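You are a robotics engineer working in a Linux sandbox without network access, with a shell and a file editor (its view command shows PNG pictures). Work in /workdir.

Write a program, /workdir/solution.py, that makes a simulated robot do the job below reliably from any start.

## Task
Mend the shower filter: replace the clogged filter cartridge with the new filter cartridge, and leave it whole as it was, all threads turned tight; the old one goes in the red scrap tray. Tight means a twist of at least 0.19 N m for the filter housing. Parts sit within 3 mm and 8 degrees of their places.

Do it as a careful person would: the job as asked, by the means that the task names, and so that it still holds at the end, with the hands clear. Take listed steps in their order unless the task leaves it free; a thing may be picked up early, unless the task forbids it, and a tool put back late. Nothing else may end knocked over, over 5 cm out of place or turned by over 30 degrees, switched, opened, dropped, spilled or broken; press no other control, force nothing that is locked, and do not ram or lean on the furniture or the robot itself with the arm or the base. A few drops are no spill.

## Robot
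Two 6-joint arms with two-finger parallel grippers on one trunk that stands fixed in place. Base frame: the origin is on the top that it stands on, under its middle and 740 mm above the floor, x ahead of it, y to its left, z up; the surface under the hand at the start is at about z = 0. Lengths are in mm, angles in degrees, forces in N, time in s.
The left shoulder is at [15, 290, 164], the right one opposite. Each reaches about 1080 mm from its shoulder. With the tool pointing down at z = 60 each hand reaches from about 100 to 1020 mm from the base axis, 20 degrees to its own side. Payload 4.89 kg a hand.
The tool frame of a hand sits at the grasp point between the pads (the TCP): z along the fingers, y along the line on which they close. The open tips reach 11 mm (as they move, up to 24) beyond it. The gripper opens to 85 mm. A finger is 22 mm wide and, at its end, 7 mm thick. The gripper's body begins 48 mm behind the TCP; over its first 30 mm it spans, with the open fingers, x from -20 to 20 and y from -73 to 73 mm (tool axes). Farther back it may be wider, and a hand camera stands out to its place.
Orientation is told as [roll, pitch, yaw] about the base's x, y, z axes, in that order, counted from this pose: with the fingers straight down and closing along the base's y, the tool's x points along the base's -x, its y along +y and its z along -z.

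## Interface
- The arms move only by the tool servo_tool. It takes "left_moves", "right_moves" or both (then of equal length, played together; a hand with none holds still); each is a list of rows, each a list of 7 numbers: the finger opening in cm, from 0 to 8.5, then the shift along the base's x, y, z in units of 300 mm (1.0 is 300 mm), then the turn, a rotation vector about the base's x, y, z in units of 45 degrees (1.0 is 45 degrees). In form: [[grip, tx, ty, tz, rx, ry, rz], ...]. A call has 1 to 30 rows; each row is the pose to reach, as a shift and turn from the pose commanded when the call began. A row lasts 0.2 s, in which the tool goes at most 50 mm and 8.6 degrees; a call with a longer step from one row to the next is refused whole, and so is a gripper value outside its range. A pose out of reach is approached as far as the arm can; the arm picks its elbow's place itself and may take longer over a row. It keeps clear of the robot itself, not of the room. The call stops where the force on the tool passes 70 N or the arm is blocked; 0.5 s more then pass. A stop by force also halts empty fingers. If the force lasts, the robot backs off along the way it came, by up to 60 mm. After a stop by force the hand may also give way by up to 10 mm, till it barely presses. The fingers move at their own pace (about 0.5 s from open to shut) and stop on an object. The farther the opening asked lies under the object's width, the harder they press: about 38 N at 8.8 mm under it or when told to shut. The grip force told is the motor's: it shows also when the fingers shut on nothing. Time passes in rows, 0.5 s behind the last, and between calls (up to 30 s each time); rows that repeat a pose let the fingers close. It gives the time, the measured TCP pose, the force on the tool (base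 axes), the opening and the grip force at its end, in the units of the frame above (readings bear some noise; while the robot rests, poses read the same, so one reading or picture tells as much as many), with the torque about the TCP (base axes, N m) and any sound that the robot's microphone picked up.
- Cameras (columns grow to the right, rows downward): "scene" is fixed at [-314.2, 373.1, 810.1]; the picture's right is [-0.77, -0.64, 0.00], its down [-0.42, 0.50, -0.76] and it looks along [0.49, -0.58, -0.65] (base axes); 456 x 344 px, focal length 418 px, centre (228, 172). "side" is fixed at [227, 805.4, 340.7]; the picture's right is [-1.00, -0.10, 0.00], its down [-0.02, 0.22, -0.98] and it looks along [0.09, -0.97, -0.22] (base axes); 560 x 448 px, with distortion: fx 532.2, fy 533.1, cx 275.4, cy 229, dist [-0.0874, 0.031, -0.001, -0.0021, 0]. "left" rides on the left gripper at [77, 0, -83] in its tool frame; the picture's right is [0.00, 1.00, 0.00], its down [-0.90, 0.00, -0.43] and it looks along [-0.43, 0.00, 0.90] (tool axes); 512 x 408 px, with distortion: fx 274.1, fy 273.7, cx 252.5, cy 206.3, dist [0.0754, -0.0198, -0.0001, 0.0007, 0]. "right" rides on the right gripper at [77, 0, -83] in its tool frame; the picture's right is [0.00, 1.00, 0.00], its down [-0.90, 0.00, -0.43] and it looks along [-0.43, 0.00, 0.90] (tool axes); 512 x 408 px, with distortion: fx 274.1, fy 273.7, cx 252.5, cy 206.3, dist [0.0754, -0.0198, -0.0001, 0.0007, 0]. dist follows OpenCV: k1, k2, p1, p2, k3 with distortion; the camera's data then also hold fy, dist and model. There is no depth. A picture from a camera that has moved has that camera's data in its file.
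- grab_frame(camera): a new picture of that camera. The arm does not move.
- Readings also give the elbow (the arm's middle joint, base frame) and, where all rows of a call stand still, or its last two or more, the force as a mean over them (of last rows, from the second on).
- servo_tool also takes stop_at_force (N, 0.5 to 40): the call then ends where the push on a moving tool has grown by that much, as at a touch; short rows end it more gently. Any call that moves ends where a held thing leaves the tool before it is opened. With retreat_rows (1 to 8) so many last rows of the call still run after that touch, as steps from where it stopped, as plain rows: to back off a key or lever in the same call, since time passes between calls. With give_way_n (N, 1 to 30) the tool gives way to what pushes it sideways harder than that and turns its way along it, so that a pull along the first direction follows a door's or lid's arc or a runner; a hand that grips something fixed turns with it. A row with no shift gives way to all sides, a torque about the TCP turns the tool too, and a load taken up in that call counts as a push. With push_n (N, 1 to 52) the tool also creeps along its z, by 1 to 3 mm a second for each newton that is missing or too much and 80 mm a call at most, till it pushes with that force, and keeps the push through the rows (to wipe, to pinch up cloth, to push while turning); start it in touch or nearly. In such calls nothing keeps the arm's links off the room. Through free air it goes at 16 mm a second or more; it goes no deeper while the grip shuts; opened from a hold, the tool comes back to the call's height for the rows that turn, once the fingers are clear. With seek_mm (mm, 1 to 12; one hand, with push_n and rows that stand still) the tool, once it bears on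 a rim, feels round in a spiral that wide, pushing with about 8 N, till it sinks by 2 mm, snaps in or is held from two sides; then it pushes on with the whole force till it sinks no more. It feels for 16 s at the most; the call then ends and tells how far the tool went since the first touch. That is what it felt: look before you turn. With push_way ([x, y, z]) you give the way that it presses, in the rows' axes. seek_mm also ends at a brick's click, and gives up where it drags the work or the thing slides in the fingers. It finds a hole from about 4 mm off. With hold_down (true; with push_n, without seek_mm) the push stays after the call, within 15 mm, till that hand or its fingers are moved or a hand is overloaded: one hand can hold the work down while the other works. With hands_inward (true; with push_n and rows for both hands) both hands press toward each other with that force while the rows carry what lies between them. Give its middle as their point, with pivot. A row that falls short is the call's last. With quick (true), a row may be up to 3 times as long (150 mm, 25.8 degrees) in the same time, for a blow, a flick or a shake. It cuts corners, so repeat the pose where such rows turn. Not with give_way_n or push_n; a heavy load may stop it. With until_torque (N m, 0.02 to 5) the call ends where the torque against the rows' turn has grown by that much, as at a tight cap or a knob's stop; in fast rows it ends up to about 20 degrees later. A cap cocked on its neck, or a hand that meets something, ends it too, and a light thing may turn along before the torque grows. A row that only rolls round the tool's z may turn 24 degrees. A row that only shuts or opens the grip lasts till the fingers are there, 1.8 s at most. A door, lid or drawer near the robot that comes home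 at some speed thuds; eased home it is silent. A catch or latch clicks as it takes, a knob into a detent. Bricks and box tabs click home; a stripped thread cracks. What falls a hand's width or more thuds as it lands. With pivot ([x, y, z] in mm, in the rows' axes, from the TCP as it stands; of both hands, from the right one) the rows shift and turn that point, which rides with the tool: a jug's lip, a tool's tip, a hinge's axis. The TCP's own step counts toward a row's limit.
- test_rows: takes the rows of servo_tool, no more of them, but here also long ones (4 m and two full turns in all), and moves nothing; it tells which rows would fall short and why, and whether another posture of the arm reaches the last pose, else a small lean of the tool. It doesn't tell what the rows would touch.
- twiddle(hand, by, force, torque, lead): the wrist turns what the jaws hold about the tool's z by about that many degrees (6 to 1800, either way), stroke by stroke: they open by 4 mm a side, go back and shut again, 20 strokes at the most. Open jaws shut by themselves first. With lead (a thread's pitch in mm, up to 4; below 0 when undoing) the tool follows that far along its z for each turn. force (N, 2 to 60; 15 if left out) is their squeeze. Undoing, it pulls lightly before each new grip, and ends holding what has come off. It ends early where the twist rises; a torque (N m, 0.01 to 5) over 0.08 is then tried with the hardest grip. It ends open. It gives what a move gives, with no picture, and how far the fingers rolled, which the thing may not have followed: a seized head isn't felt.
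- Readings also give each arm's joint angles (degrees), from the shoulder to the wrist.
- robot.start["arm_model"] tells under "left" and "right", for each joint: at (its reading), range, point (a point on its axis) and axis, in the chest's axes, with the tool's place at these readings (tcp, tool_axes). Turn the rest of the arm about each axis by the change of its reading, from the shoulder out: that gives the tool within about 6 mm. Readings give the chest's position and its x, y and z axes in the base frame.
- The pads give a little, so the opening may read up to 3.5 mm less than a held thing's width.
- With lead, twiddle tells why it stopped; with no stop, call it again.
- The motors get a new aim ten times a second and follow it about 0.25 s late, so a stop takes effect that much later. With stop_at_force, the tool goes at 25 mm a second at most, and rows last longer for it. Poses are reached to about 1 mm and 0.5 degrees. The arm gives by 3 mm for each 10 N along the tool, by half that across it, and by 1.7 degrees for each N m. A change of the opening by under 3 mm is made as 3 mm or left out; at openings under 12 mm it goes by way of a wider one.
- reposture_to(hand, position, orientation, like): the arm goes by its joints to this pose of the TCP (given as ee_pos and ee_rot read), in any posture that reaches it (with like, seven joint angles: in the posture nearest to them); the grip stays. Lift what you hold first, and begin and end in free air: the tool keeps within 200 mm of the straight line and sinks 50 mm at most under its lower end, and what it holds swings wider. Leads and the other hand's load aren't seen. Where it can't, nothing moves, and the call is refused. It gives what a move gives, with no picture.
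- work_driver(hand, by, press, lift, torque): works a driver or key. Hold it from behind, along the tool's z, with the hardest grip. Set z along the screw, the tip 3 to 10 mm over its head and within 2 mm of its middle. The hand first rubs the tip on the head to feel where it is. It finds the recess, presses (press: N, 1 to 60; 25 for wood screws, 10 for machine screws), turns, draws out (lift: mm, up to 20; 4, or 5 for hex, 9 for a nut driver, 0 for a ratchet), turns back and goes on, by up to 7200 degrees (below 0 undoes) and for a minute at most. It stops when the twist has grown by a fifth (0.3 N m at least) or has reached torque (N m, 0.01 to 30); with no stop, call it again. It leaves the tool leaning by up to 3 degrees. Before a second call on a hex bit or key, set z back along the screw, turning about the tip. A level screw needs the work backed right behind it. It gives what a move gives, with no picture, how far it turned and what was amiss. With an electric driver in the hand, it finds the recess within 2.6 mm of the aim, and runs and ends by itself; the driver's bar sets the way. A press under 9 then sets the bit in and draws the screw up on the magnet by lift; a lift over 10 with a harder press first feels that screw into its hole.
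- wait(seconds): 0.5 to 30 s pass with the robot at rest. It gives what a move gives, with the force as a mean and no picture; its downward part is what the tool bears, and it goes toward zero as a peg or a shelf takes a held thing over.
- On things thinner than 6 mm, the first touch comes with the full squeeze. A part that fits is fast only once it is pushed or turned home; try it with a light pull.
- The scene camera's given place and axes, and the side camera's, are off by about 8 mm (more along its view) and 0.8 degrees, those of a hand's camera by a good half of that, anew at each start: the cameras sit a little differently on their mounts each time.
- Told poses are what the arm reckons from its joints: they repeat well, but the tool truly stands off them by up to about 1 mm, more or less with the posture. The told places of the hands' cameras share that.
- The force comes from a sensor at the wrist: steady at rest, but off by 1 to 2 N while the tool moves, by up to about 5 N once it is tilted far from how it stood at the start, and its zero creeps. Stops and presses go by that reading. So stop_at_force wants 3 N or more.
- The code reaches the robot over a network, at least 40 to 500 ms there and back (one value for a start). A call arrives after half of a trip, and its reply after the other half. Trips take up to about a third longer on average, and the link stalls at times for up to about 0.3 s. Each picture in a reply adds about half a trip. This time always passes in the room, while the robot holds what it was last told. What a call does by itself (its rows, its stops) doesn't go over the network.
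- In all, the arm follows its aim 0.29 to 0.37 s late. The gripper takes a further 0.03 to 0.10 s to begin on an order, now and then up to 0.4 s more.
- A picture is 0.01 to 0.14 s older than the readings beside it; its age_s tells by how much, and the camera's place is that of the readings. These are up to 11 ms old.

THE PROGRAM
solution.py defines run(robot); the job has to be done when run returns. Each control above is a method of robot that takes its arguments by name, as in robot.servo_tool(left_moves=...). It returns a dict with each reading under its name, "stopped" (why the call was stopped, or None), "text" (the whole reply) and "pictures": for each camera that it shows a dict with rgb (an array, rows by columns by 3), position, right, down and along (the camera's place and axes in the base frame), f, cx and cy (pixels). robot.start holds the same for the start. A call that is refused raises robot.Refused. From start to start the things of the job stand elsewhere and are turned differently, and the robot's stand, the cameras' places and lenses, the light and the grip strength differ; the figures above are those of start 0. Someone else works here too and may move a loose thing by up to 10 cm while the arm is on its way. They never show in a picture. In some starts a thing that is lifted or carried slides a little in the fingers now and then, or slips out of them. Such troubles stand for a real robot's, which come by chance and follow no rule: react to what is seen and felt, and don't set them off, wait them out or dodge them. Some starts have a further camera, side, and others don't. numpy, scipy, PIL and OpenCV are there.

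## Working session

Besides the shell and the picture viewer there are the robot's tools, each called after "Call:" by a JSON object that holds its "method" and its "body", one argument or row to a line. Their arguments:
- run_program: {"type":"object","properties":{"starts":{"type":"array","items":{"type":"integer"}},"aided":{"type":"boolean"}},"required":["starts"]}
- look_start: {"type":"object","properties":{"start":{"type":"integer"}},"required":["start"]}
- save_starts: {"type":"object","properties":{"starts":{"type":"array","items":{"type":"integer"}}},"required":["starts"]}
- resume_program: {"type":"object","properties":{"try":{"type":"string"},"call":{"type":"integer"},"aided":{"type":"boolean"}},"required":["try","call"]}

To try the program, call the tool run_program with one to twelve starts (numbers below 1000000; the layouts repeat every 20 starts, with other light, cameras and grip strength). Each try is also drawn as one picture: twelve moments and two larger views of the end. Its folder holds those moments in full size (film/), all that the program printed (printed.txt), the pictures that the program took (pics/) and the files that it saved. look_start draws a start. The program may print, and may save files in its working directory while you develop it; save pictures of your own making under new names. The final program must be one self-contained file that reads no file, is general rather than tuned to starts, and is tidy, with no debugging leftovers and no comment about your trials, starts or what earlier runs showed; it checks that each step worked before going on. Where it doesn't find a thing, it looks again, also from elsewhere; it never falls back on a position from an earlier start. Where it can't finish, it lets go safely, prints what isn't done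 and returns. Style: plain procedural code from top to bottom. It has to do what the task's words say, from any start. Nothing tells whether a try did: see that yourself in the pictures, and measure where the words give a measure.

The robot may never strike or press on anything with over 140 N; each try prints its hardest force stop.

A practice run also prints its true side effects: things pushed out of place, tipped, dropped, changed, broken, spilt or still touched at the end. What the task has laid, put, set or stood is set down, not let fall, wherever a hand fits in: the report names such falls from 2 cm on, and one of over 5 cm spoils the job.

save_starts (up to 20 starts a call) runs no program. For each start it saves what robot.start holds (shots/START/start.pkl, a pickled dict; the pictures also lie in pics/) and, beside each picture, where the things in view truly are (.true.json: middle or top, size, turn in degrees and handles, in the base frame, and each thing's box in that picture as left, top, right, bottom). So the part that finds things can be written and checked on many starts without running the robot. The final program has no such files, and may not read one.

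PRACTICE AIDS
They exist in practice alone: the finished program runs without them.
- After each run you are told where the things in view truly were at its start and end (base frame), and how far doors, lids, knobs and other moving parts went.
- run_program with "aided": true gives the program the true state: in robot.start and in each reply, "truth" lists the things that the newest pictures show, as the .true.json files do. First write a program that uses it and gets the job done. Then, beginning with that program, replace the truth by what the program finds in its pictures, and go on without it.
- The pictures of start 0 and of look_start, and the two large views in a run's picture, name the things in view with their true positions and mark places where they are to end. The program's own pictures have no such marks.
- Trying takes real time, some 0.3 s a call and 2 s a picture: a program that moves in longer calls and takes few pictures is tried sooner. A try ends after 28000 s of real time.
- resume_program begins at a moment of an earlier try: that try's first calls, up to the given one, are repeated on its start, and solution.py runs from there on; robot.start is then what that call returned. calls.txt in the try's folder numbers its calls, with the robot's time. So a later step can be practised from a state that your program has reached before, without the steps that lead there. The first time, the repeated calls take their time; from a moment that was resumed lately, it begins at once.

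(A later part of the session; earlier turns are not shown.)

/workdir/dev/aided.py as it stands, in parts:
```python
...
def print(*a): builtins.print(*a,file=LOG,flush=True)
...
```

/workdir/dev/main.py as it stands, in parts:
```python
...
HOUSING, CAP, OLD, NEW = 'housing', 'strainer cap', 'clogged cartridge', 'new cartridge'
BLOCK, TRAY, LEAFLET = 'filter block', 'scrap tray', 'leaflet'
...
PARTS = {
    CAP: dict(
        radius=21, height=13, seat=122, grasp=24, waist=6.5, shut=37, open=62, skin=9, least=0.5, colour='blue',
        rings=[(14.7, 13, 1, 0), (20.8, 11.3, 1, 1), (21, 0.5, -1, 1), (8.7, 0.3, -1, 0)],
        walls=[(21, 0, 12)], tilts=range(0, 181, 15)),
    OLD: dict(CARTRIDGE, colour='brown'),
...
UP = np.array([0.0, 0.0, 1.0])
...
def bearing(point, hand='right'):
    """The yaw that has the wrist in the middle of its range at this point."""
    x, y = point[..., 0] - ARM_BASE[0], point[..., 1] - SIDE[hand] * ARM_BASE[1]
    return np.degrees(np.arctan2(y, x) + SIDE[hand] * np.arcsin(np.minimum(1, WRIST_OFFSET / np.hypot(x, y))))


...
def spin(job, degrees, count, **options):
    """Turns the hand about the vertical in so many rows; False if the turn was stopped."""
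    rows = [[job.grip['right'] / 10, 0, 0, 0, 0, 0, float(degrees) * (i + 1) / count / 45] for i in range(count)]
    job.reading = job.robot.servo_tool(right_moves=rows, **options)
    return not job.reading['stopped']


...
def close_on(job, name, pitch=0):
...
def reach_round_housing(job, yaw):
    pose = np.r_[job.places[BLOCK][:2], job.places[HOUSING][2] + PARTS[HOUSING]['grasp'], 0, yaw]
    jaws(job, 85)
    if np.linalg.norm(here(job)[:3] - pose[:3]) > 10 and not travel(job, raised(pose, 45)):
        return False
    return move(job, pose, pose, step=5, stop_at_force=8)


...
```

Call:
{"method": "run_program", "body": {
  "starts": [200,201,202,203,204,205,206,207,208,209,210,211],
  "aided": false
}}

```text
start 200: the program ran to its end; ended at 551 s after 371 calls; force stops 0; side effects: none; picture: runs/034_start200/film.png
truly, at the start (base frame, mm): new filter cartridge middle [102.0, -122.0, 40.0], turned 71.0 degrees; strainer cap middle [255.0, -80.0, 128.0], turned -90.0 degrees; filter housing middle [255.0, -80.0, 110.0], turned -90.0 degrees; clogged filter cartridge middle [255.0, -80.0, 90.0], turned -90.0 degrees; scrap top [215.0, 130.0, 4.0], turned -80.0 degrees; leaflet middle [447.0, -99.0, 133.0], turned -83.0 degrees
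truly, at the end (base frame, mm): new filter cartridge middle [255.0, -81.0, 90.0], turned 65.0 degrees; strainer cap middle [255.0, -80.0, 128.0], turned -90.0 degrees; filter housing middle [255.0, -80.0, 110.0], turned -86.0 degrees; clogged filter cartridge middle [215.0, 130.0, 44.0], turned -90.0 degrees; scrap top [215.0, 130.0, 4.0], turned -80.0 degrees; red scrap tray middle [215.0, 130.0, 15.0], turned -80.0 degrees; leaflet middle [447.0, -99.0, 133.0], turned -83.0 degrees
The filter is mended and tight, and the clogged cartridge is in the tray.

start 201: the program ran to its end; ended at 495 s after 324 calls; force stops 0; side effects: none; picture: runs/034_start201/film.png
truly, at the start (base frame, mm): new filter cartridge middle [409.0, -339.0, 40.0], turned -44.0 degrees; strainer cap middle [305.0, -80.0, 128.0], turned -90.0 degrees; filter housing middle [305.0, -80.0, 110.0], turned -90.0 degrees; clogged filter cartridge middle [305.0, -80.0, 90.0], turned -90.0 degrees; scrap top [175.0, 117.0, 4.0], turned -61.0 degrees; leaflet middle [544.0, 43.0, 133.0], turned -103.0 degrees
truly, at the end (base frame, mm): new filter cartridge middle [305.0, -80.0, 90.0], turned -44.0 degrees; strainer cap middle [305.0, -80.0, 128.0], turned -89.0 degrees; filter housing middle [305.0, -80.0, 110.0], turned -87.0 degrees; clogged filter cartridge middle [176.0, 117.0, 44.0], turned -90.0 degrees; scrap top [175.0, 117.0, 4.0], turned -61.0 degrees; red scrap tray middle [175.0, 117.0, 15.0], turned -61.0 degrees
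The filter is mended and tight, and the clogged cartridge is in the tray.

start 202: the program ran to its end; ended at 562 s after 324 calls; force stops 0; side effects: none; picture: runs/034_start202/film.png
truly, at the start (base frame, mm): new filter cartridge middle [319.0, -59.0, 40.0], turned -44.0 degrees; strainer cap middle [355.0, 70.0, 128.0], turned -90.0 degrees; filter housing middle [355.0, 70.0, 110.0], turned -90.0 degrees; clogged filter cartridge middle [355.0, 70.0, 90.0], turned -90.0 degrees; scrap top [304.0, 311.0, 4.0], turned -92.0 degrees; leaflet middle [625.0, 102.0, 133.0], turned -83.0 degrees; red scrap tray middle [304.0, 311.0, 15.0], turned -92.0 degrees
truly, at the end (base frame, mm): new filter cartridge middle [355.0, 70.0, 90.0], turned -44.0 degrees; strainer cap middle [355.0, 70.0, 128.0], turned -90.0 degrees; filter housing middle [355.0, 70.0, 110.0], turned -82.0 degrees; clogged filter cartridge middle [305.0, 311.0, 44.0], turned -90.0 degrees; scrap top [304.0, 311.0, 4.0], turned -92.0 degrees
The filter is mended and tight, and the clogged cartridge is in the tray.

start 203: the program ran to its end; ended at 713 s after 414 calls; force stops 0; side effects: none; picture: runs/034_start203/film.png
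truly, at the start (base frame, mm): new filter cartridge middle [271.0, -70.0, 40.0], turned -120.0 degrees; strainer cap middle [305.0, 70.0, 128.0], turned -90.0 degrees; filter housing middle [305.0, 70.0, 110.0], turned -90.0 degrees; clogged filter cartridge middle [305.0, 70.0, 90.0], turned -90.0 degrees; scrap top [138.0, 242.0, 4.0], turned -71.0 degrees; leaflet middle [548.0, 76.0, 133.0], turned -108.0 degrees
truly, at the end (base frame, mm): new filter cartridge middle [304.0, 69.0, 90.0], turned -121.0 degrees; strainer cap middle [304.0, 69.0, 128.0], turned -90.0 degrees; filter housing middle [305.0, 70.0, 110.0], turned -81.0 degrees; clogged filter cartridge middle [136.0, 242.0, 25.0], turned -73.0 degrees; scrap top [136.0, 243.0, 4.0], turned -71.0 degrees; red scrap tray middle [136.0, 243.0, 15.0], turned -71.0 degrees
The filter is mended and tight, and the clogged cartridge is in the tray.

start 204: the program ran to its end; ended at 484 s after 324 calls; force stops 0; side effects: none; picture: runs/034_start204/film.png
truly, at the start (base frame, mm): new filter cartridge middle [324.0, 75.0, 40.0], turned -179.0 degrees; strainer cap middle [255.0, 20.0, 128.0], turned -90.0 degrees; filter housing middle [255.0, 20.0, 110.0], turned -90.0 degrees; clogged filter cartridge middle [255.0, 20.0, 90.0], turned -90.0 degrees; scrap top [102.0, 237.0, 4.0], turned -93.0 degrees; leaflet middle [528.0, -33.0, 133.0], turned -97.0 degrees
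truly, at the end (base frame, mm): new filter cartridge middle [255.0, 20.0, 90.0], turned -178.0 degrees; strainer cap middle [255.0, 21.0, 128.0], turned -90.0 degrees; filter housing middle [255.0, 20.0, 110.0], turned -84.0 degrees; clogged filter cartridge middle [105.0, 239.0, 44.0], turned -90.0 degrees; red scrap tray middle [102.0, 237.0, 15.0], turned -93.0 degrees
The filter is mended and tight, and the clogged cartridge is in the tray.

start 205: the program ran to its end; ended at 619 s after 353 calls; force stops 0; side effects: none; picture: runs/034_start205/film.png
truly, at the start (base frame, mm): new filter cartridge middle [263.0, -197.0, 40.0], turned -101.0 degrees; strainer cap middle [355.0, 20.0, 128.0], turned -90.0 degrees; filter housing middle [355.0, 20.0, 110.0], turned -90.0 degrees; clogged filter cartridge middle [355.0, 20.0, 90.0], turned -90.0 degrees; scrap top [211.0, 188.0, 4.0], turned -54.0 degrees; leaflet middle [600.0, -66.0, 133.0], turned -83.0 degrees
truly, at the end (base frame, mm): new filter cartridge middle [355.0, 21.0, 90.0], turned -101.0 degrees; strainer cap middle [356.0, 20.0, 128.0], turned -90.0 degrees; filter housing middle [355.0, 20.0, 110.0], turned -89.0 degrees; clogged filter cartridge middle [212.0, 189.0, 44.0], turned -90.0 degrees; scrap top [211.0, 188.0, 4.0], turned -54.0 degrees; red scrap tray middle [211.0, 188.0, 15.0], turned -54.0 degrees
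The filter is mended and tight, and the clogged cartridge is in the tray.

start 206: the program ran to its end; ended at 526 s after 324 calls; force stops 0; side effects: none; picture: runs/034_start206/film.png
truly, at the start (base frame, mm): new filter cartridge middle [268.0, 32.0, 40.0], turned -94.0 degrees; strainer cap middle [305.0, -80.0, 128.0], turned -90.0 degrees; filter housing middle [305.0, -80.0, 110.0], turned -90.0 degrees; clogged filter cartridge middle [305.0, -80.0, 90.0], turned -90.0 degrees; scrap top [356.0, 186.0, 4.0], turned -84.0 degrees; leaflet middle [544.0, -178.0, 133.0], turned -72.0 degrees; red scrap tray middle [356.0, 186.0, 15.0], turned -84.0 degrees
truly, at the end (base frame, mm): new filter cartridge middle [305.0, -80.0, 90.0], turned -94.0 degrees; strainer cap middle [305.0, -80.0, 128.0], turned -89.0 degrees; filter housing middle [305.0, -80.0, 110.0], turned -83.0 degrees; clogged filter cartridge middle [356.0, 187.0, 44.0], turned -90.0 degrees; scrap top [356.0, 186.0, 4.0], turned -84.0 degrees; red scrap tray middle [356.0, 186.0, 15.0], turned -84.0 degrees
The filter is mended and tight, and the clogged cartridge is in the tray.

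start 207: the program ran to its end; ended at 567 s after 350 calls; force stops 0; side effects: none; picture: runs/034_start207/film.png
truly, at the start (base frame, mm): new filter cartridge middle [180.0, -185.0, 40.0], turned 2.0 degrees; strainer cap middle [255.0, 20.0, 128.0], turned -90.0 degrees; filter housing middle [255.0, 20.0, 110.0], turned -90.0 degrees; clogged filter cartridge middle [255.0, 20.0, 90.0], turned -90.0 degrees; scrap top [118.0, 149.0, 4.0], turned -103.0 degrees; leaflet middle [441.0, 147.0, 133.0], turned -83.0 degrees
truly, at the end (base frame, mm): new filter cartridge middle [255.0, 20.0, 90.0], turned 2.0 degrees; strainer cap middle [256.0, 21.0, 128.0], turned -70.0 degrees; filter housing middle [255.0, 20.0, 110.0], turned -83.0 degrees; clogged filter cartridge middle [119.0, 152.0, 44.0], turned -90.0 degrees; scrap top [118.0, 149.0, 4.0], turned -103.0 degrees; leaflet middle [441.0, 147.0, 133.0], turned -83.0 degrees; red scrap tray middle [118.0, 149.0, 15.0], turned -103.0 degrees
The filter is mended and tight, and the clogged cartridge is in the tray.

start 208: the program ran to its end; ended at 487 s after 324 calls; force stops 0; side effects: none; picture: runs/034_start208/film.png
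truly, at the start (base frame, mm): new filter cartridge middle [216.0, -157.0, 40.0], turned -105.0 degrees; strainer cap middle [355.0, -30.0, 128.0], turned -90.0 degrees; filter housing middle [355.0, -30.0, 110.0], turned -90.0 degrees; clogged filter cartridge middle [355.0, -30.0, 90.0], turned -90.0 degrees; scrap top [347.0, 231.0, 4.0], turned -102.0 degrees; leaflet middle [663.0, 77.0, 133.0], turned -91.0 degrees; red scrap tray middle [347.0, 231.0, 15.0], turned -102.0 degrees
truly, at the end (base frame, mm): new filter cartridge middle [355.0, -31.0, 90.0], turned -105.0 degrees; strainer cap middle [355.0, -31.0, 128.0], turned -90.0 degrees; filter housing middle [355.0, -30.0, 110.0], turned -86.0 degrees; clogged filter cartridge middle [348.0, 233.0, 44.0], turned -90.0 degrees; scrap top [347.0, 231.0, 4.0], turned -102.0 degrees; red scrap tray middle [347.0, 231.0, 15.0], turned -102.0 degrees
The filter is mended and tight, and the clogged cartridge is in the tray.

start 209: the program ran to its end; ended at 608 s after 407 calls; force stops 0; side effects: none; picture: runs/034_start209/film.png
truly, at the start (base frame, mm): new filter cartridge middle [156.0, -261.0, 40.0], turned -34.0 degrees; strainer cap middle [255.0, -30.0, 128.0], turned -90.0 degrees; filter housing middle [255.0, -30.0, 110.0], turned -90.0 degrees; clogged filter cartridge middle [255.0, -30.0, 90.0], turned -90.0 degrees; scrap top [136.0, 223.0, 4.0], turned -102.0 degrees; leaflet middle [519.0, 7.0, 133.0], turned -102.0 degrees
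truly, at the end (base frame, mm): new filter cartridge middle [256.0, -30.0, 90.0], turned -34.0 degrees; strainer cap middle [255.0, -30.0, 128.0], turned -90.0 degrees; filter housing middle [255.0, -30.0, 110.0], turned -81.0 degrees; clogged filter cartridge middle [135.0, 225.0, 44.0], turned -90.0 degrees; scrap top [136.0, 223.0, 4.0], turned -102.0 degrees; red scrap tray middle [136.0, 223.0, 15.0], turned -102.0 degrees
The filter is mended and tight, and the clogged cartridge is in the tray.

start 210: the program ran to its end; ended at 557 s after 350 calls; force stops 0; side effects: none; picture: runs/034_start210/film.png
truly, at the start (base frame, mm): new filter cartridge middle [325.0, -220.0, 40.0], turned 136.0 degrees; strainer cap middle [255.0, -130.0, 128.0], turned -90.0 degrees; filter housing middle [255.0, -130.0, 110.0], turned -90.0 degrees; clogged filter cartridge middle [255.0, -130.0, 90.0], turned -90.0 degrees; scrap top [182.0, 87.0, 4.0], turned -83.0 degrees; leaflet middle [510.0, -124.0, 133.0], turned -94.0 degrees; red scrap tray middle [182.0, 87.0, 15.0], turned -83.0 degrees
truly, at the end (base frame, mm): new filter cartridge middle [255.0, -129.0, 90.0], turned 136.0 degrees; strainer cap middle [255.0, -130.0, 128.0], turned -90.0 degrees; filter housing middle [255.0, -130.0, 110.0], turned -83.0 degrees; clogged filter cartridge middle [183.0, 88.0, 44.0], turned -90.0 degrees; scrap top [182.0, 87.0, 4.0], turned -83.0 degrees; red scrap tray middle [182.0, 87.0, 15.0], turned -83.0 degrees
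The filter is mended and tight, and the clogged cartridge is in the tray.

start 211: the program ran to its end; ended at 551 s after 324 calls; force stops 0; side effects: none; picture: runs/034_start211/film.png
truly, at the start (base frame, mm): new filter cartridge middle [361.0, -240.0, 40.0], turned 120.0 degrees; strainer cap middle [355.0, -80.0, 128.0], turned -90.0 degrees; filter housing middle [355.0, -80.0, 110.0], turned -90.0 degrees; clogged filter cartridge middle [355.0, -80.0, 90.0], turned -90.0 degrees; scrap top [263.0, 190.0, 4.0], turned -75.0 degrees; leaflet middle [603.0, -47.0, 133.0], turned -78.0 degrees; red scrap tray middle [263.0, 190.0, 15.0], turned -75.0 degrees
truly, at the end (base frame, mm): new filter cartridge middle [355.0, -81.0, 90.0], turned 121.0 degrees; strainer cap middle [354.0, -80.0, 128.0], turned -90.0 degrees; filter housing middle [355.0, -80.0, 110.0], turned -57.0 degrees; clogged filter cartridge middle [262.0, 190.0, 44.0], turned -85.0 degrees; scrap top [263.0, 190.0, 4.0], turned -75.0 degrees; red scrap tray middle [263.0, 190.0, 15.0], turned -75.0 degrees
The filter is mended and tight, and the clogged cartridge is in the tray.
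```

View /workdir/runs/034_start211/film.png

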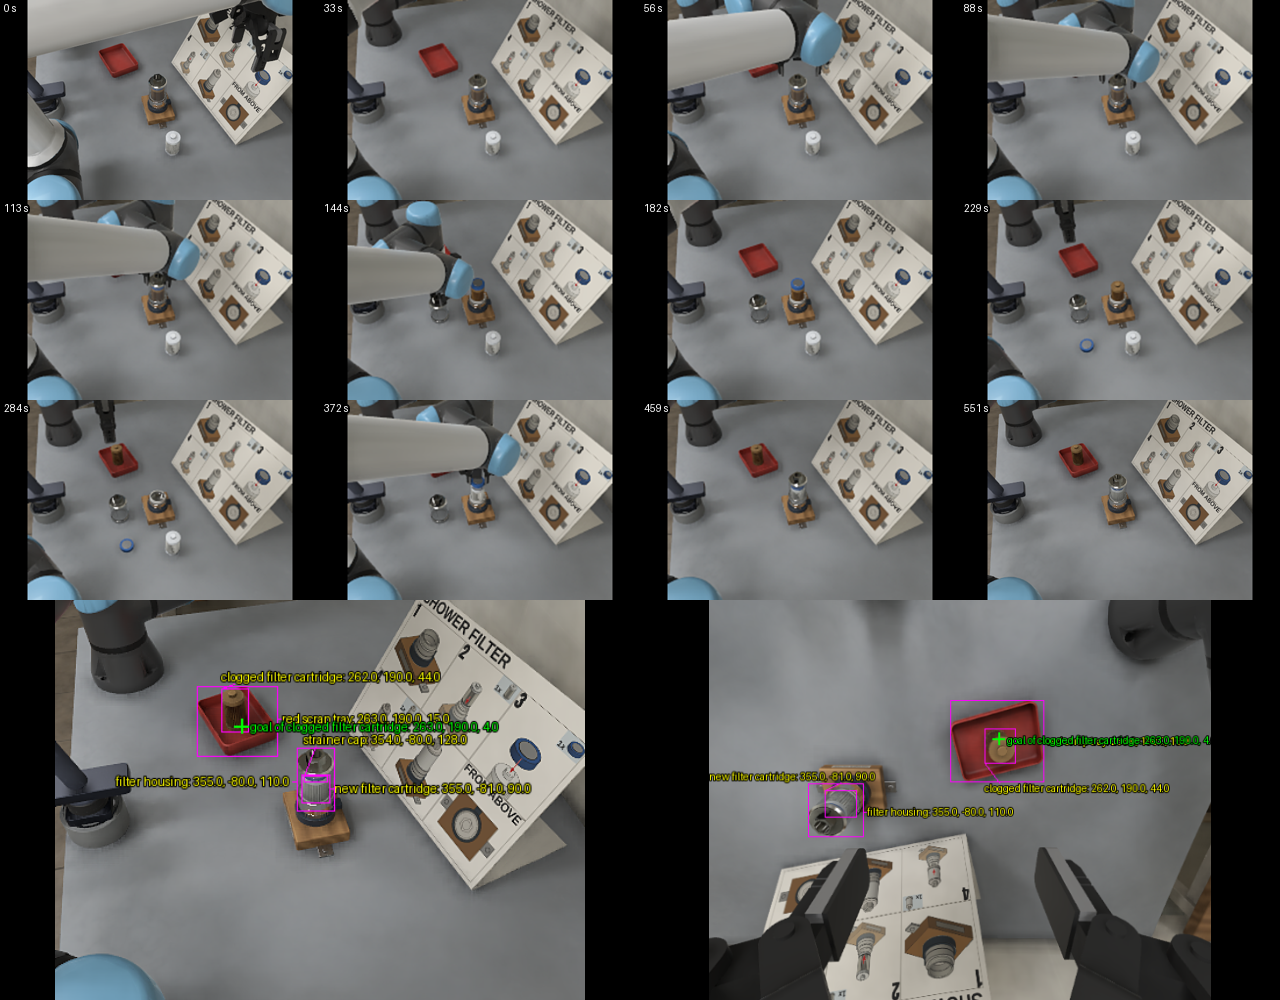

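```bash
cd /workdir; ls runs/034_start211 runs/034_start211/pics | head -30; tail -45 runs/034_start211/calls.txt | tr '\n' ';'; echo; tail -45 runs/034_start206/calls.txt | tr '\n' ';'; ls dev/inj*
```

```text
runs/034_start211:
calls.txt
film
film.png
pics
printed.txt
solution.py

runs/034_start211/pics:
000_left.json
000_left.png
000_right.json
000_right.png
000_scene.json
000_scene.png
000_side.json
000_side.png
006_right.json
006_right.png
010_right.json
010_right.png
014_right.json
014_right.png
020_right.json
020_right.png
027_right.json
027_right.png
033_right.json
033_right.png
039_right.json
280 460.6 s grab_frame;281 462.6 s servo_tool;282 463.7 s servo_tool;283 469.7 s servo_tool;284 470.8 s servo_tool;285 473.9 s servo_tool;286 475.4 s servo_tool;287 480.3 s servo_tool;288 482.0 s servo_tool;289 485.9 s servo_tool;290 487.0 s servo_tool;291 488.3 s servo_tool;292 493.2 s servo_tool;293 494.4 s servo_tool;294 498.4 s servo_tool;295 499.4 s servo_tool;296 500.7 s servo_tool;297 505.6 s servo_tool;298 507.3 s servo_tool;299 511.2 s servo_tool;300 512.3 s servo_tool;301 513.6 s servo_tool;302 520.5 s servo_tool;303 525.5 s servo_tool;304 526.8 s servo_tool;305 528.1 s servo_tool;306 529.4 s servo_tool;307 530.7 s servo_tool;308 532.0 s servo_tool;309 533.4 s servo_tool;310 534.6 s wait;311 534.8 s grab_frame;312 536.8 s servo_tool;313 538.0 s wait;314 538.2 s grab_frame;315 540.3 s servo_tool;316 542.3 s servo_tool;317 543.5 s servo_tool;318 544.7 s wait;319 544.9 s grab_frame;320 546.1 s servo_tool;321 548.5 s servo_tool;322 549.6 s servo_tool;323 550.8 s wait;324 551.0 s grab_frame;
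280 436.1 s grab_frame;281 438.0 s servo_tool;282 439.1 s servo_tool;283 445.0 s servo_tool;284 446.0 s servo_tool;285 449.1 s servo_tool;286 451.1 s servo_tool;287 456.0 s servo_tool;288 457.2 s servo_tool;289 461.1 s servo_tool;290 462.1 s servo_tool;291 463.5 s servo_tool;292 468.4 s servo_tool;293 470.0 s servo_tool;294 473.9 s servo_tool;295 474.9 s servo_tool;296 476.2 s servo_tool;297 481.0 s servo_tool;298 482.7 s servo_tool;299 486.5 s servo_tool;300 487.6 s servo_tool;301 488.8 s servo_tool;302 495.6 s servo_tool;303 500.6 s servo_tool;304 501.9 s servo_tool;305 503.1 s servo_tool;306 504.4 s servo_tool;307 505.6 s servo_tool;308 506.8 s servo_tool;309 508.1 s servo_tool;310 509.3 s wait;311 509.6 s grab_frame;312 511.5 s servo_tool;313 512.8 s wait;314 513.0 s grab_frame;315 515.0 s servo_tool;316 517.0 s servo_tool;317 518.1 s servo_tool;318 519.3 s wait;319 519.5 s grab_frame;320 520.7 s servo_tool;321 523.0 s servo_tool;322 524.0 s servo_tool;323 525.3 s wait;324 525.5 s grab_frame;dev/inj_collect.py
dev/inj_drop.py
dev/inj_resume.py
dev/inj_slip.py
dev/inj_survey.py
dev/inj_torque.py
```

```bash
cd /workdir && cat dev/inj_torque.py; cat > dev/inj_gauge.py <<'E'

def run(robot):
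    job = SimpleNamespace(robot=robot, reading=robot.start, grip={'left': 85, 'right': 85}, mount=np.zeros(6),
                          table_colour=None, places={}, hold=None, done=set(), turned=dict.fromkeys(PARTS, 0))
    job.reading=robot.wait(seconds=0.5)
    def truth():
        t=[t for t in robot.grab_frame(camera='right')['truth'] if t['name']=='filter housing']
        return t and t[0]
    c=truth()['centre']; job.places[BLOCK]=np.r_[c[:2],0]; job.places[HOUSING]=np.r_[c[:2],62,UP]
    reach_round_housing(job,bearing(job.places[BLOCK]))
    zero=robot.wait(seconds=0.5)['right_moment'][2]
    close_on(job,HOUSING); out=[]
    print('gripped',job.reading['right_moment'][2]-zero,truth()['yaw'])
    for d in WAY:
        spin(job,d,3); out.append(f"{job.reading['right_ee_rot'][2]:.1f}:{job.reading['right_moment'][2]-zero:.2f}:{truth()['yaw']}")
    print('hand yaw:twist:housing yaw',*out)
WAY=[-1]*5+[1]*6+[2]*8
E
cat dev/main.py dev/inj_gauge.py > solution.py
```

```text
def _break(job,tag):
    reach_round_housing(job,bearing(job.places[BLOCK])); z=job.reading['right_moment'][2]; jaws(job,44); out=[]
    for _ in range(22):
        spin(job,1.5,2); out.append((round(here(job)[4],1),round(job.reading['right_moment'][2]-z,2)))
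    _log('BREAK',tag,out); jaws(job,85)
_AFTER['screw_home']=lambda r,job:_break(job,'end')
_AFTER['survey']=lambda r,job:_break(job,'start')
```

Call:
{"method": "resume_program", "body": {
  "try": "034_start211",
  "call": 324,
  "aided": true
}}

```text
start 211: the program ran to its end; ended at 599 s after 48 calls; force stops 0; side effects: sf bowl is still touched; picture: runs/035_start211/film.png
truly, at the start (base frame, mm): new filter cartridge middle [361.0, -240.0, 40.0], turned 120.0 degrees; strainer cap middle [355.0, -80.0, 128.0], turned -90.0 degrees; filter housing middle [355.0, -80.0, 110.0], turned -90.0 degrees; clogged filter cartridge middle [355.0, -80.0, 90.0], turned -90.0 degrees; scrap top [263.0, 190.0, 4.0], turned -75.0 degrees; leaflet middle [603.0, -47.0, 133.0], turned -78.0 degrees; red scrap tray middle [263.0, 190.0, 15.0], turned -75.0 degrees
truly, at the end (base frame, mm): new filter cartridge middle [355.0, -81.0, 90.0], turned 121.0 degrees; strainer cap middle [354.0, -80.0, 128.0], turned -90.0 degrees; filter housing middle [355.0, -80.0, 111.0], turned -41.0 degrees; clogged filter cartridge middle [262.0, 190.0, 44.0], turned -85.0 degrees; scrap top [263.0, 190.0, 4.0], turned -75.0 degrees; leaflet middle [603.0, -47.0, 133.0], turned -78.0 degrees; red scrap tray middle [263.0, 190.0, 15.0], turned -75.0 degrees
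gripped 0.0 -57.0
hand yaw:twist:housing yaw 31.4:0.34:-58.0 30.1:0.35:-59.0 29.4:0.35:-60.0 28.1:0.35:-61.0 27.4:0.33:-62.0 27.4:0.02:-62.0 28.0:-0.36:-61.0 29.0:-0.37:-60.0 29.9:-0.36:-59.0 30.9:-0.35:-58.0 32.2:-0.27:-57.0 34.0:-0.33:-55.0 36.2:-0.30:-53.0 38.2:-0.27:-51.0 40.2:-0.25:-49.0 42.3:-0.20:-47.0 44.2:-0.18:-45.0 46.3:-0.14:-43.0 48.5:-0.11:-41.0
```

```bash
cd /workdir && cp dev/main.py solution.py && cmp solution.py runs/034_start211/solution.py
```

```text
(no output)
```

Call:
{"method": "run_program", "body": {
  "starts": [212,213,214,215,216,217,218,219,1340,2561,3782,4903],
  "aided": false
}}

```text
start 212: the program ran to its end; ended at 590 s after 323 calls; force stops 0; side effects: none; picture: runs/036_start212/film.png
truly, at the start (base frame, mm): new filter cartridge middle [338.0, -191.0, 40.0], turned -46.0 degrees; strainer cap middle [255.0, -80.0, 128.0], turned -90.0 degrees; filter housing middle [255.0, -80.0, 110.0], turned -90.0 degrees; clogged filter cartridge middle [255.0, -80.0, 90.0], turned -90.0 degrees; scrap top [339.0, 195.0, 4.0], turned -57.0 degrees; leaflet middle [532.0, -188.0, 133.0], turned -94.0 degrees; red scrap tray middle [339.0, 195.0, 15.0], turned -57.0 degrees
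truly, at the end (base frame, mm): new filter cartridge middle [255.0, -80.0, 90.0], turned -46.0 degrees; strainer cap middle [255.0, -80.0, 128.0], turned -90.0 degrees; filter housing middle [255.0, -80.0, 110.0], turned -84.0 degrees; clogged filter cartridge middle [340.0, 194.0, 44.0], turned -90.0 degrees; scrap top [339.0, 195.0, 4.0], turned -57.0 degrees; red scrap tray middle [339.0, 195.0, 15.0], turned -57.0 degrees
The filter is mended and tight, and the clogged cartridge is in the tray.

start 213: the program ran to its end; ended at 527 s after 323 calls; force stops 0; side effects: none; picture: runs/036_start213/film.png
truly, at the start (base frame, mm): new filter cartridge middle [348.0, -161.0, 40.0], turned -180.0 degrees; strainer cap middle [205.0, -30.0, 128.0], turned -90.0 degrees; filter housing middle [205.0, -30.0, 110.0], turned -90.0 degrees; clogged filter cartridge middle [205.0, -30.0, 90.0], turned -90.0 degrees; leaflet middle [509.0, -65.0, 133.0], turned -85.0 degrees; red scrap tray middle [299.0, 189.0, 15.0], turned -77.0 degrees
truly, at the end (base frame, mm): new filter cartridge middle [205.0, -30.0, 90.0], turned -179.0 degrees; strainer cap middle [205.0, -30.0, 128.0], turned -90.0 degrees; filter housing middle [205.0, -30.0, 110.0], turned -79.0 degrees; clogged filter cartridge middle [300.0, 190.0, 44.0], turned -90.0 degrees; red scrap tray middle [299.0, 189.0, 15.0], turned -77.0 degrees
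The filter is mended and tight, and the clogged cartridge is in the tray.

start 214: the program ran to its end; ended at 553 s after 348 calls; force stops 0; side effects: none; picture: runs/036_start214/film.png
truly, at the start (base frame, mm): new filter cartridge middle [147.0, -218.0, 40.0], turned -174.0 degrees; strainer cap middle [255.0, -130.0, 128.0], turned -90.0 degrees; filter housing middle [255.0, -130.0, 110.0], turned -90.0 degrees; clogged filter cartridge middle [255.0, -130.0, 90.0], turned -90.0 degrees; scrap top [144.0, 9.0, 4.0], turned -95.0 degrees; leaflet middle [467.0, -114.0, 133.0], turned -78.0 degrees
truly, at the end (base frame, mm): new filter cartridge middle [255.0, -130.0, 90.0], turned -174.0 degrees; strainer cap middle [255.0, -130.0, 128.0], turned -111.0 degrees; filter housing middle [255.0, -130.0, 110.0], turned -86.0 degrees; clogged filter cartridge middle [144.0, 10.0, 44.0], turned -90.0 degrees; scrap top [144.0, 9.0, 4.0], turned -95.0 degrees; red scrap tray middle [144.0, 9.0, 15.0], turned -95.0 degrees
The filter is mended and tight, and the clogged cartridge is in the tray.

start 215: the program ran to its end; ended at 568 s after 324 calls; force stops 0; side effects: none; picture: runs/036_start215/film.png
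truly, at the start (base frame, mm): new filter cartridge middle [180.0, -207.0, 40.0], turned -86.0 degrees; strainer cap middle [305.0, -30.0, 128.0], turned -90.0 degrees; filter housing middle [305.0, -30.0, 110.0], turned -90.0 degrees; clogged filter cartridge middle [305.0, -30.0, 90.0], turned -90.0 degrees; scrap top [245.0, 203.0, 4.0], turned -124.0 degrees; leaflet middle [537.0, -127.0, 133.0], turned -110.0 degrees; red scrap tray middle [245.0, 203.0, 15.0], turned -124.0 degrees
truly, at the end (base frame, mm): new filter cartridge middle [305.0, -30.0, 90.0], turned -86.0 degrees; strainer cap middle [305.0, -29.0, 128.0], turned -90.0 degrees; filter housing middle [305.0, -30.0, 110.0], turned -84.0 degrees; clogged filter cartridge middle [246.0, 205.0, 44.0], turned -90.0 degrees; scrap top [245.0, 203.0, 4.0], turned -124.0 degrees; red scrap tray middle [245.0, 203.0, 15.0], turned -124.0 degrees
The filter is mended and tight, and the clogged cartridge is in the tray.

start 216: the program ran to its end; ended at 492 s after 323 calls; force stops 0; side effects: none; picture: runs/036_start216/film.png
truly, at the start (base frame, mm): new filter cartridge middle [217.0, -175.0, 40.0], turned 130.0 degrees; strainer cap middle [305.0, -80.0, 128.0], turned -90.0 degrees; filter housing middle [305.0, -80.0, 110.0], turned -90.0 degrees; clogged filter cartridge middle [305.0, -80.0, 90.0], turned -90.0 degrees; scrap top [224.0, 102.0, 4.0], turned -48.0 degrees; leaflet middle [475.0, -103.0, 133.0], turned -85.0 degrees
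truly, at the end (base frame, mm): new filter cartridge middle [306.0, -80.0, 90.0], turned 130.0 degrees; strainer cap middle [306.0, -80.0, 128.0], turned -90.0 degrees; filter housing middle [305.0, -80.0, 110.0], turned -82.0 degrees; clogged filter cartridge middle [224.0, 100.0, 44.0], turned -90.0 degrees; scrap top [224.0, 102.0, 4.0], turned -48.0 degrees; red scrap tray middle [224.0, 102.0, 15.0], turned -48.0 degrees
The filter is mended and tight, and the clogged cartridge is in the tray.

start 217: the program ran to its end; ended at 593 s after 342 calls; force stops 0; side effects: none; picture: runs/036_start217/film.png
truly, at the start (base frame, mm): new filter cartridge middle [366.0, -94.0, 40.0], turned -111.0 degrees; strainer cap middle [355.0, 20.0, 128.0], turned -90.0 degrees; filter housing middle [355.0, 20.0, 110.0], turned -90.0 degrees; clogged filter cartridge middle [355.0, 20.0, 90.0], turned -90.0 degrees; scrap top [226.0, 148.0, 4.0], turned -111.0 degrees; leaflet middle [594.0, 132.0, 133.0], turned -95.0 degrees
truly, at the end (base frame, mm): new filter cartridge middle [355.0, 19.0, 90.0], turned -111.0 degrees; strainer cap middle [355.0, 20.0, 128.0], turned -91.0 degrees; filter housing middle [355.0, 20.0, 110.0], turned -109.0 degrees; clogged filter cartridge middle [226.0, 147.0, 44.0], turned -90.0 degrees; scrap top [226.0, 148.0, 4.0], turned -111.0 degrees; red scrap tray middle [226.0, 148.0, 15.0], turned -111.0 degrees
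The filter is mended and tight, and the clogged cartridge is in the tray.

start 218: the program ran to its end; ended at 473 s after 324 calls; force stops 0; side effects: none; picture: runs/036_start218/film.png
truly, at the start (base frame, mm): new filter cartridge middle [450.0, 16.0, 40.0], turned -56.0 degrees; strainer cap middle [355.0, 70.0, 128.0], turned -90.0 degrees; filter housing middle [355.0, 70.0, 110.0], turned -90.0 degrees; clogged filter cartridge middle [355.0, 70.0, 90.0], turned -90.0 degrees; scrap top [189.0, 197.0, 4.0], turned -76.0 degrees; leaflet middle [639.0, 167.0, 133.0], turned -102.0 degrees
truly, at the end (base frame, mm): new filter cartridge middle [355.0, 70.0, 90.0], turned -56.0 degrees; strainer cap middle [356.0, 70.0, 128.0], turned -82.0 degrees; filter housing middle [355.0, 70.0, 110.0], turned -85.0 degrees; clogged filter cartridge middle [190.0, 199.0, 44.0], turned -90.0 degrees; scrap top [189.0, 197.0, 4.0], turned -76.0 degrees; red scrap tray middle [189.0, 197.0, 15.0], turned -76.0 degrees
The filter is mended and tight, and the clogged cartridge is in the tray.

start 219: the program ran to its end; ended at 541 s after 323 calls; force stops 0; side effects: none; picture: runs/036_start219/film.png
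truly, at the start (base frame, mm): new filter cartridge middle [186.0, -142.0, 40.0], turned 87.0 degrees; strainer cap middle [305.0, -80.0, 128.0], turned -90.0 degrees; filter housing middle [305.0, -80.0, 110.0], turned -90.0 degrees; clogged filter cartridge middle [305.0, -80.0, 90.0], turned -90.0 degrees; scrap top [284.0, 118.0, 4.0], turned -66.0 degrees; leaflet middle [537.0, 40.0, 133.0], turned -102.0 degrees; red scrap tray middle [284.0, 118.0, 15.0], turned -66.0 degrees
truly, at the end (base frame, mm): new filter cartridge middle [305.0, -80.0, 90.0], turned 91.0 degrees; strainer cap middle [305.0, -80.0, 128.0], turned -90.0 degrees; filter housing middle [305.0, -80.0, 110.0], turned -78.0 degrees; clogged filter cartridge middle [283.0, 119.0, 44.0], turned -90.0 degrees; scrap top [284.0, 118.0, 4.0], turned -66.0 degrees; red scrap tray middle [284.0, 118.0, 15.0], turned -66.0 degrees
The filter is mended and tight, and the clogged cartridge is in the tray.

start 1340: the program ran to its end; ended at 506 s after 326 calls; force stops 0; side effects: none; picture: runs/036_start1340/film.png
truly, at the start (base frame, mm): new filter cartridge middle [102.0, -122.0, 40.0], turned 71.0 degrees; strainer cap middle [255.0, -80.0, 128.0], turned -90.0 degrees; filter housing middle [255.0, -80.0, 110.0], turned -90.0 degrees; clogged filter cartridge middle [255.0, -80.0, 90.0], turned -90.0 degrees; scrap top [215.0, 130.0, 4.0], turned -80.0 degrees; leaflet middle [447.0, -99.0, 133.0], turned -83.0 degrees
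truly, at the end (base frame, mm): new filter cartridge middle [255.0, -81.0, 90.0], turned 71.0 degrees; strainer cap middle [255.0, -81.0, 128.0], turned -90.0 degrees; filter housing middle [255.0, -80.0, 110.0], turned -85.0 degrees; clogged filter cartridge middle [215.0, 130.0, 44.0], turned -90.0 degrees; scrap top [215.0, 130.0, 4.0], turned -80.0 degrees; red scrap tray middle [215.0, 130.0, 15.0], turned -80.0 degrees; leaflet middle [447.0, -99.0, 133.0], turned -83.0 degrees
The filter is mended and tight, and the clogged cartridge is in the tray.

start 2561: the program ran to its end; ended at 513 s after 324 calls; force stops 0; side effects: none; picture: runs/036_start2561/film.png
truly, at the start (base frame, mm): new filter cartridge middle [409.0, -339.0, 40.0], turned -44.0 degrees; strainer cap middle [305.0, -80.0, 128.0], turned -90.0 degrees; filter housing middle [305.0, -80.0, 110.0], turned -90.0 degrees; clogged filter cartridge middle [305.0, -80.0, 90.0], turned -90.0 degrees; scrap top [175.0, 117.0, 4.0], turned -61.0 degrees; leaflet middle [544.0, 43.0, 133.0], turned -103.0 degrees
truly, at the end (base frame, mm): new filter cartridge middle [305.0, -80.0, 90.0], turned -44.0 degrees; strainer cap middle [305.0, -80.0, 128.0], turned -90.0 degrees; filter housing middle [305.0, -80.0, 110.0], turned -85.0 degrees; clogged filter cartridge middle [175.0, 118.0, 44.0], turned -90.0 degrees; scrap top [175.0, 117.0, 4.0], turned -61.0 degrees; red scrap tray middle [175.0, 117.0, 15.0], turned -61.0 degrees
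The filter is mended and tight, and the clogged cartridge is in the tray.

start 3782: the program ran to its end; ended at 597 s after 387 calls; force stops 0; side effects: none; picture: runs/036_start3782/film.png
truly, at the start (base frame, mm): new filter cartridge middle [319.0, -59.0, 40.0], turned -44.0 degrees; strainer cap middle [355.0, 70.0, 128.0], turned -90.0 degrees; filter housing middle [355.0, 70.0, 110.0], turned -90.0 degrees; clogged filter cartridge middle [355.0, 70.0, 90.0], turned -90.0 degrees; scrap top [304.0, 311.0, 4.0], turned -92.0 degrees; leaflet middle [625.0, 102.0, 133.0], turned -83.0 degrees; red scrap tray middle [304.0, 311.0, 15.0], turned -92.0 degrees
truly, at the end (base frame, mm): new filter cartridge middle [355.0, 70.0, 90.0], turned -20.0 degrees; strainer cap middle [355.0, 70.0, 128.0], turned -90.0 degrees; filter housing middle [355.0, 70.0, 110.0], turned -85.0 degrees; clogged filter cartridge middle [304.0, 312.0, 44.0], turned -91.0 degrees; scrap top [304.0, 311.0, 4.0], turned -92.0 degrees
The filter is mended and tight, and the clogged cartridge is in the tray.

start 4903: the program ran to its end; ended at 661 s after 380 calls; force stops 0; side effects: none; picture: runs/036_start4903/film.png
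truly, at the start (base frame, mm): new filter cartridge middle [271.0, -70.0, 40.0], turned -120.0 degrees; strainer cap middle [305.0, 70.0, 128.0], turned -90.0 degrees; filter housing middle [305.0, 70.0, 110.0], turned -90.0 degrees; clogged filter cartridge middle [305.0, 70.0, 90.0], turned -90.0 degrees; scrap top [138.0, 242.0, 4.0], turned -71.0 degrees; leaflet middle [548.0, 76.0, 133.0], turned -108.0 degrees
truly, at the end (base frame, mm): new filter cartridge middle [305.0, 69.0, 90.0], turned -119.0 degrees; strainer cap middle [305.0, 70.0, 128.0], turned -102.0 degrees; filter housing middle [305.0, 70.0, 110.0], turned -84.0 degrees; clogged filter cartridge middle [138.0, 245.0, 44.0], turned -94.0 degrees; scrap top [138.0, 242.0, 4.0], turned -71.0 degrees; red scrap tray middle [138.0, 242.0, 15.0], turned -71.0 degrees
The filter is mended and tight, and the clogged cartridge is in the tray.
```

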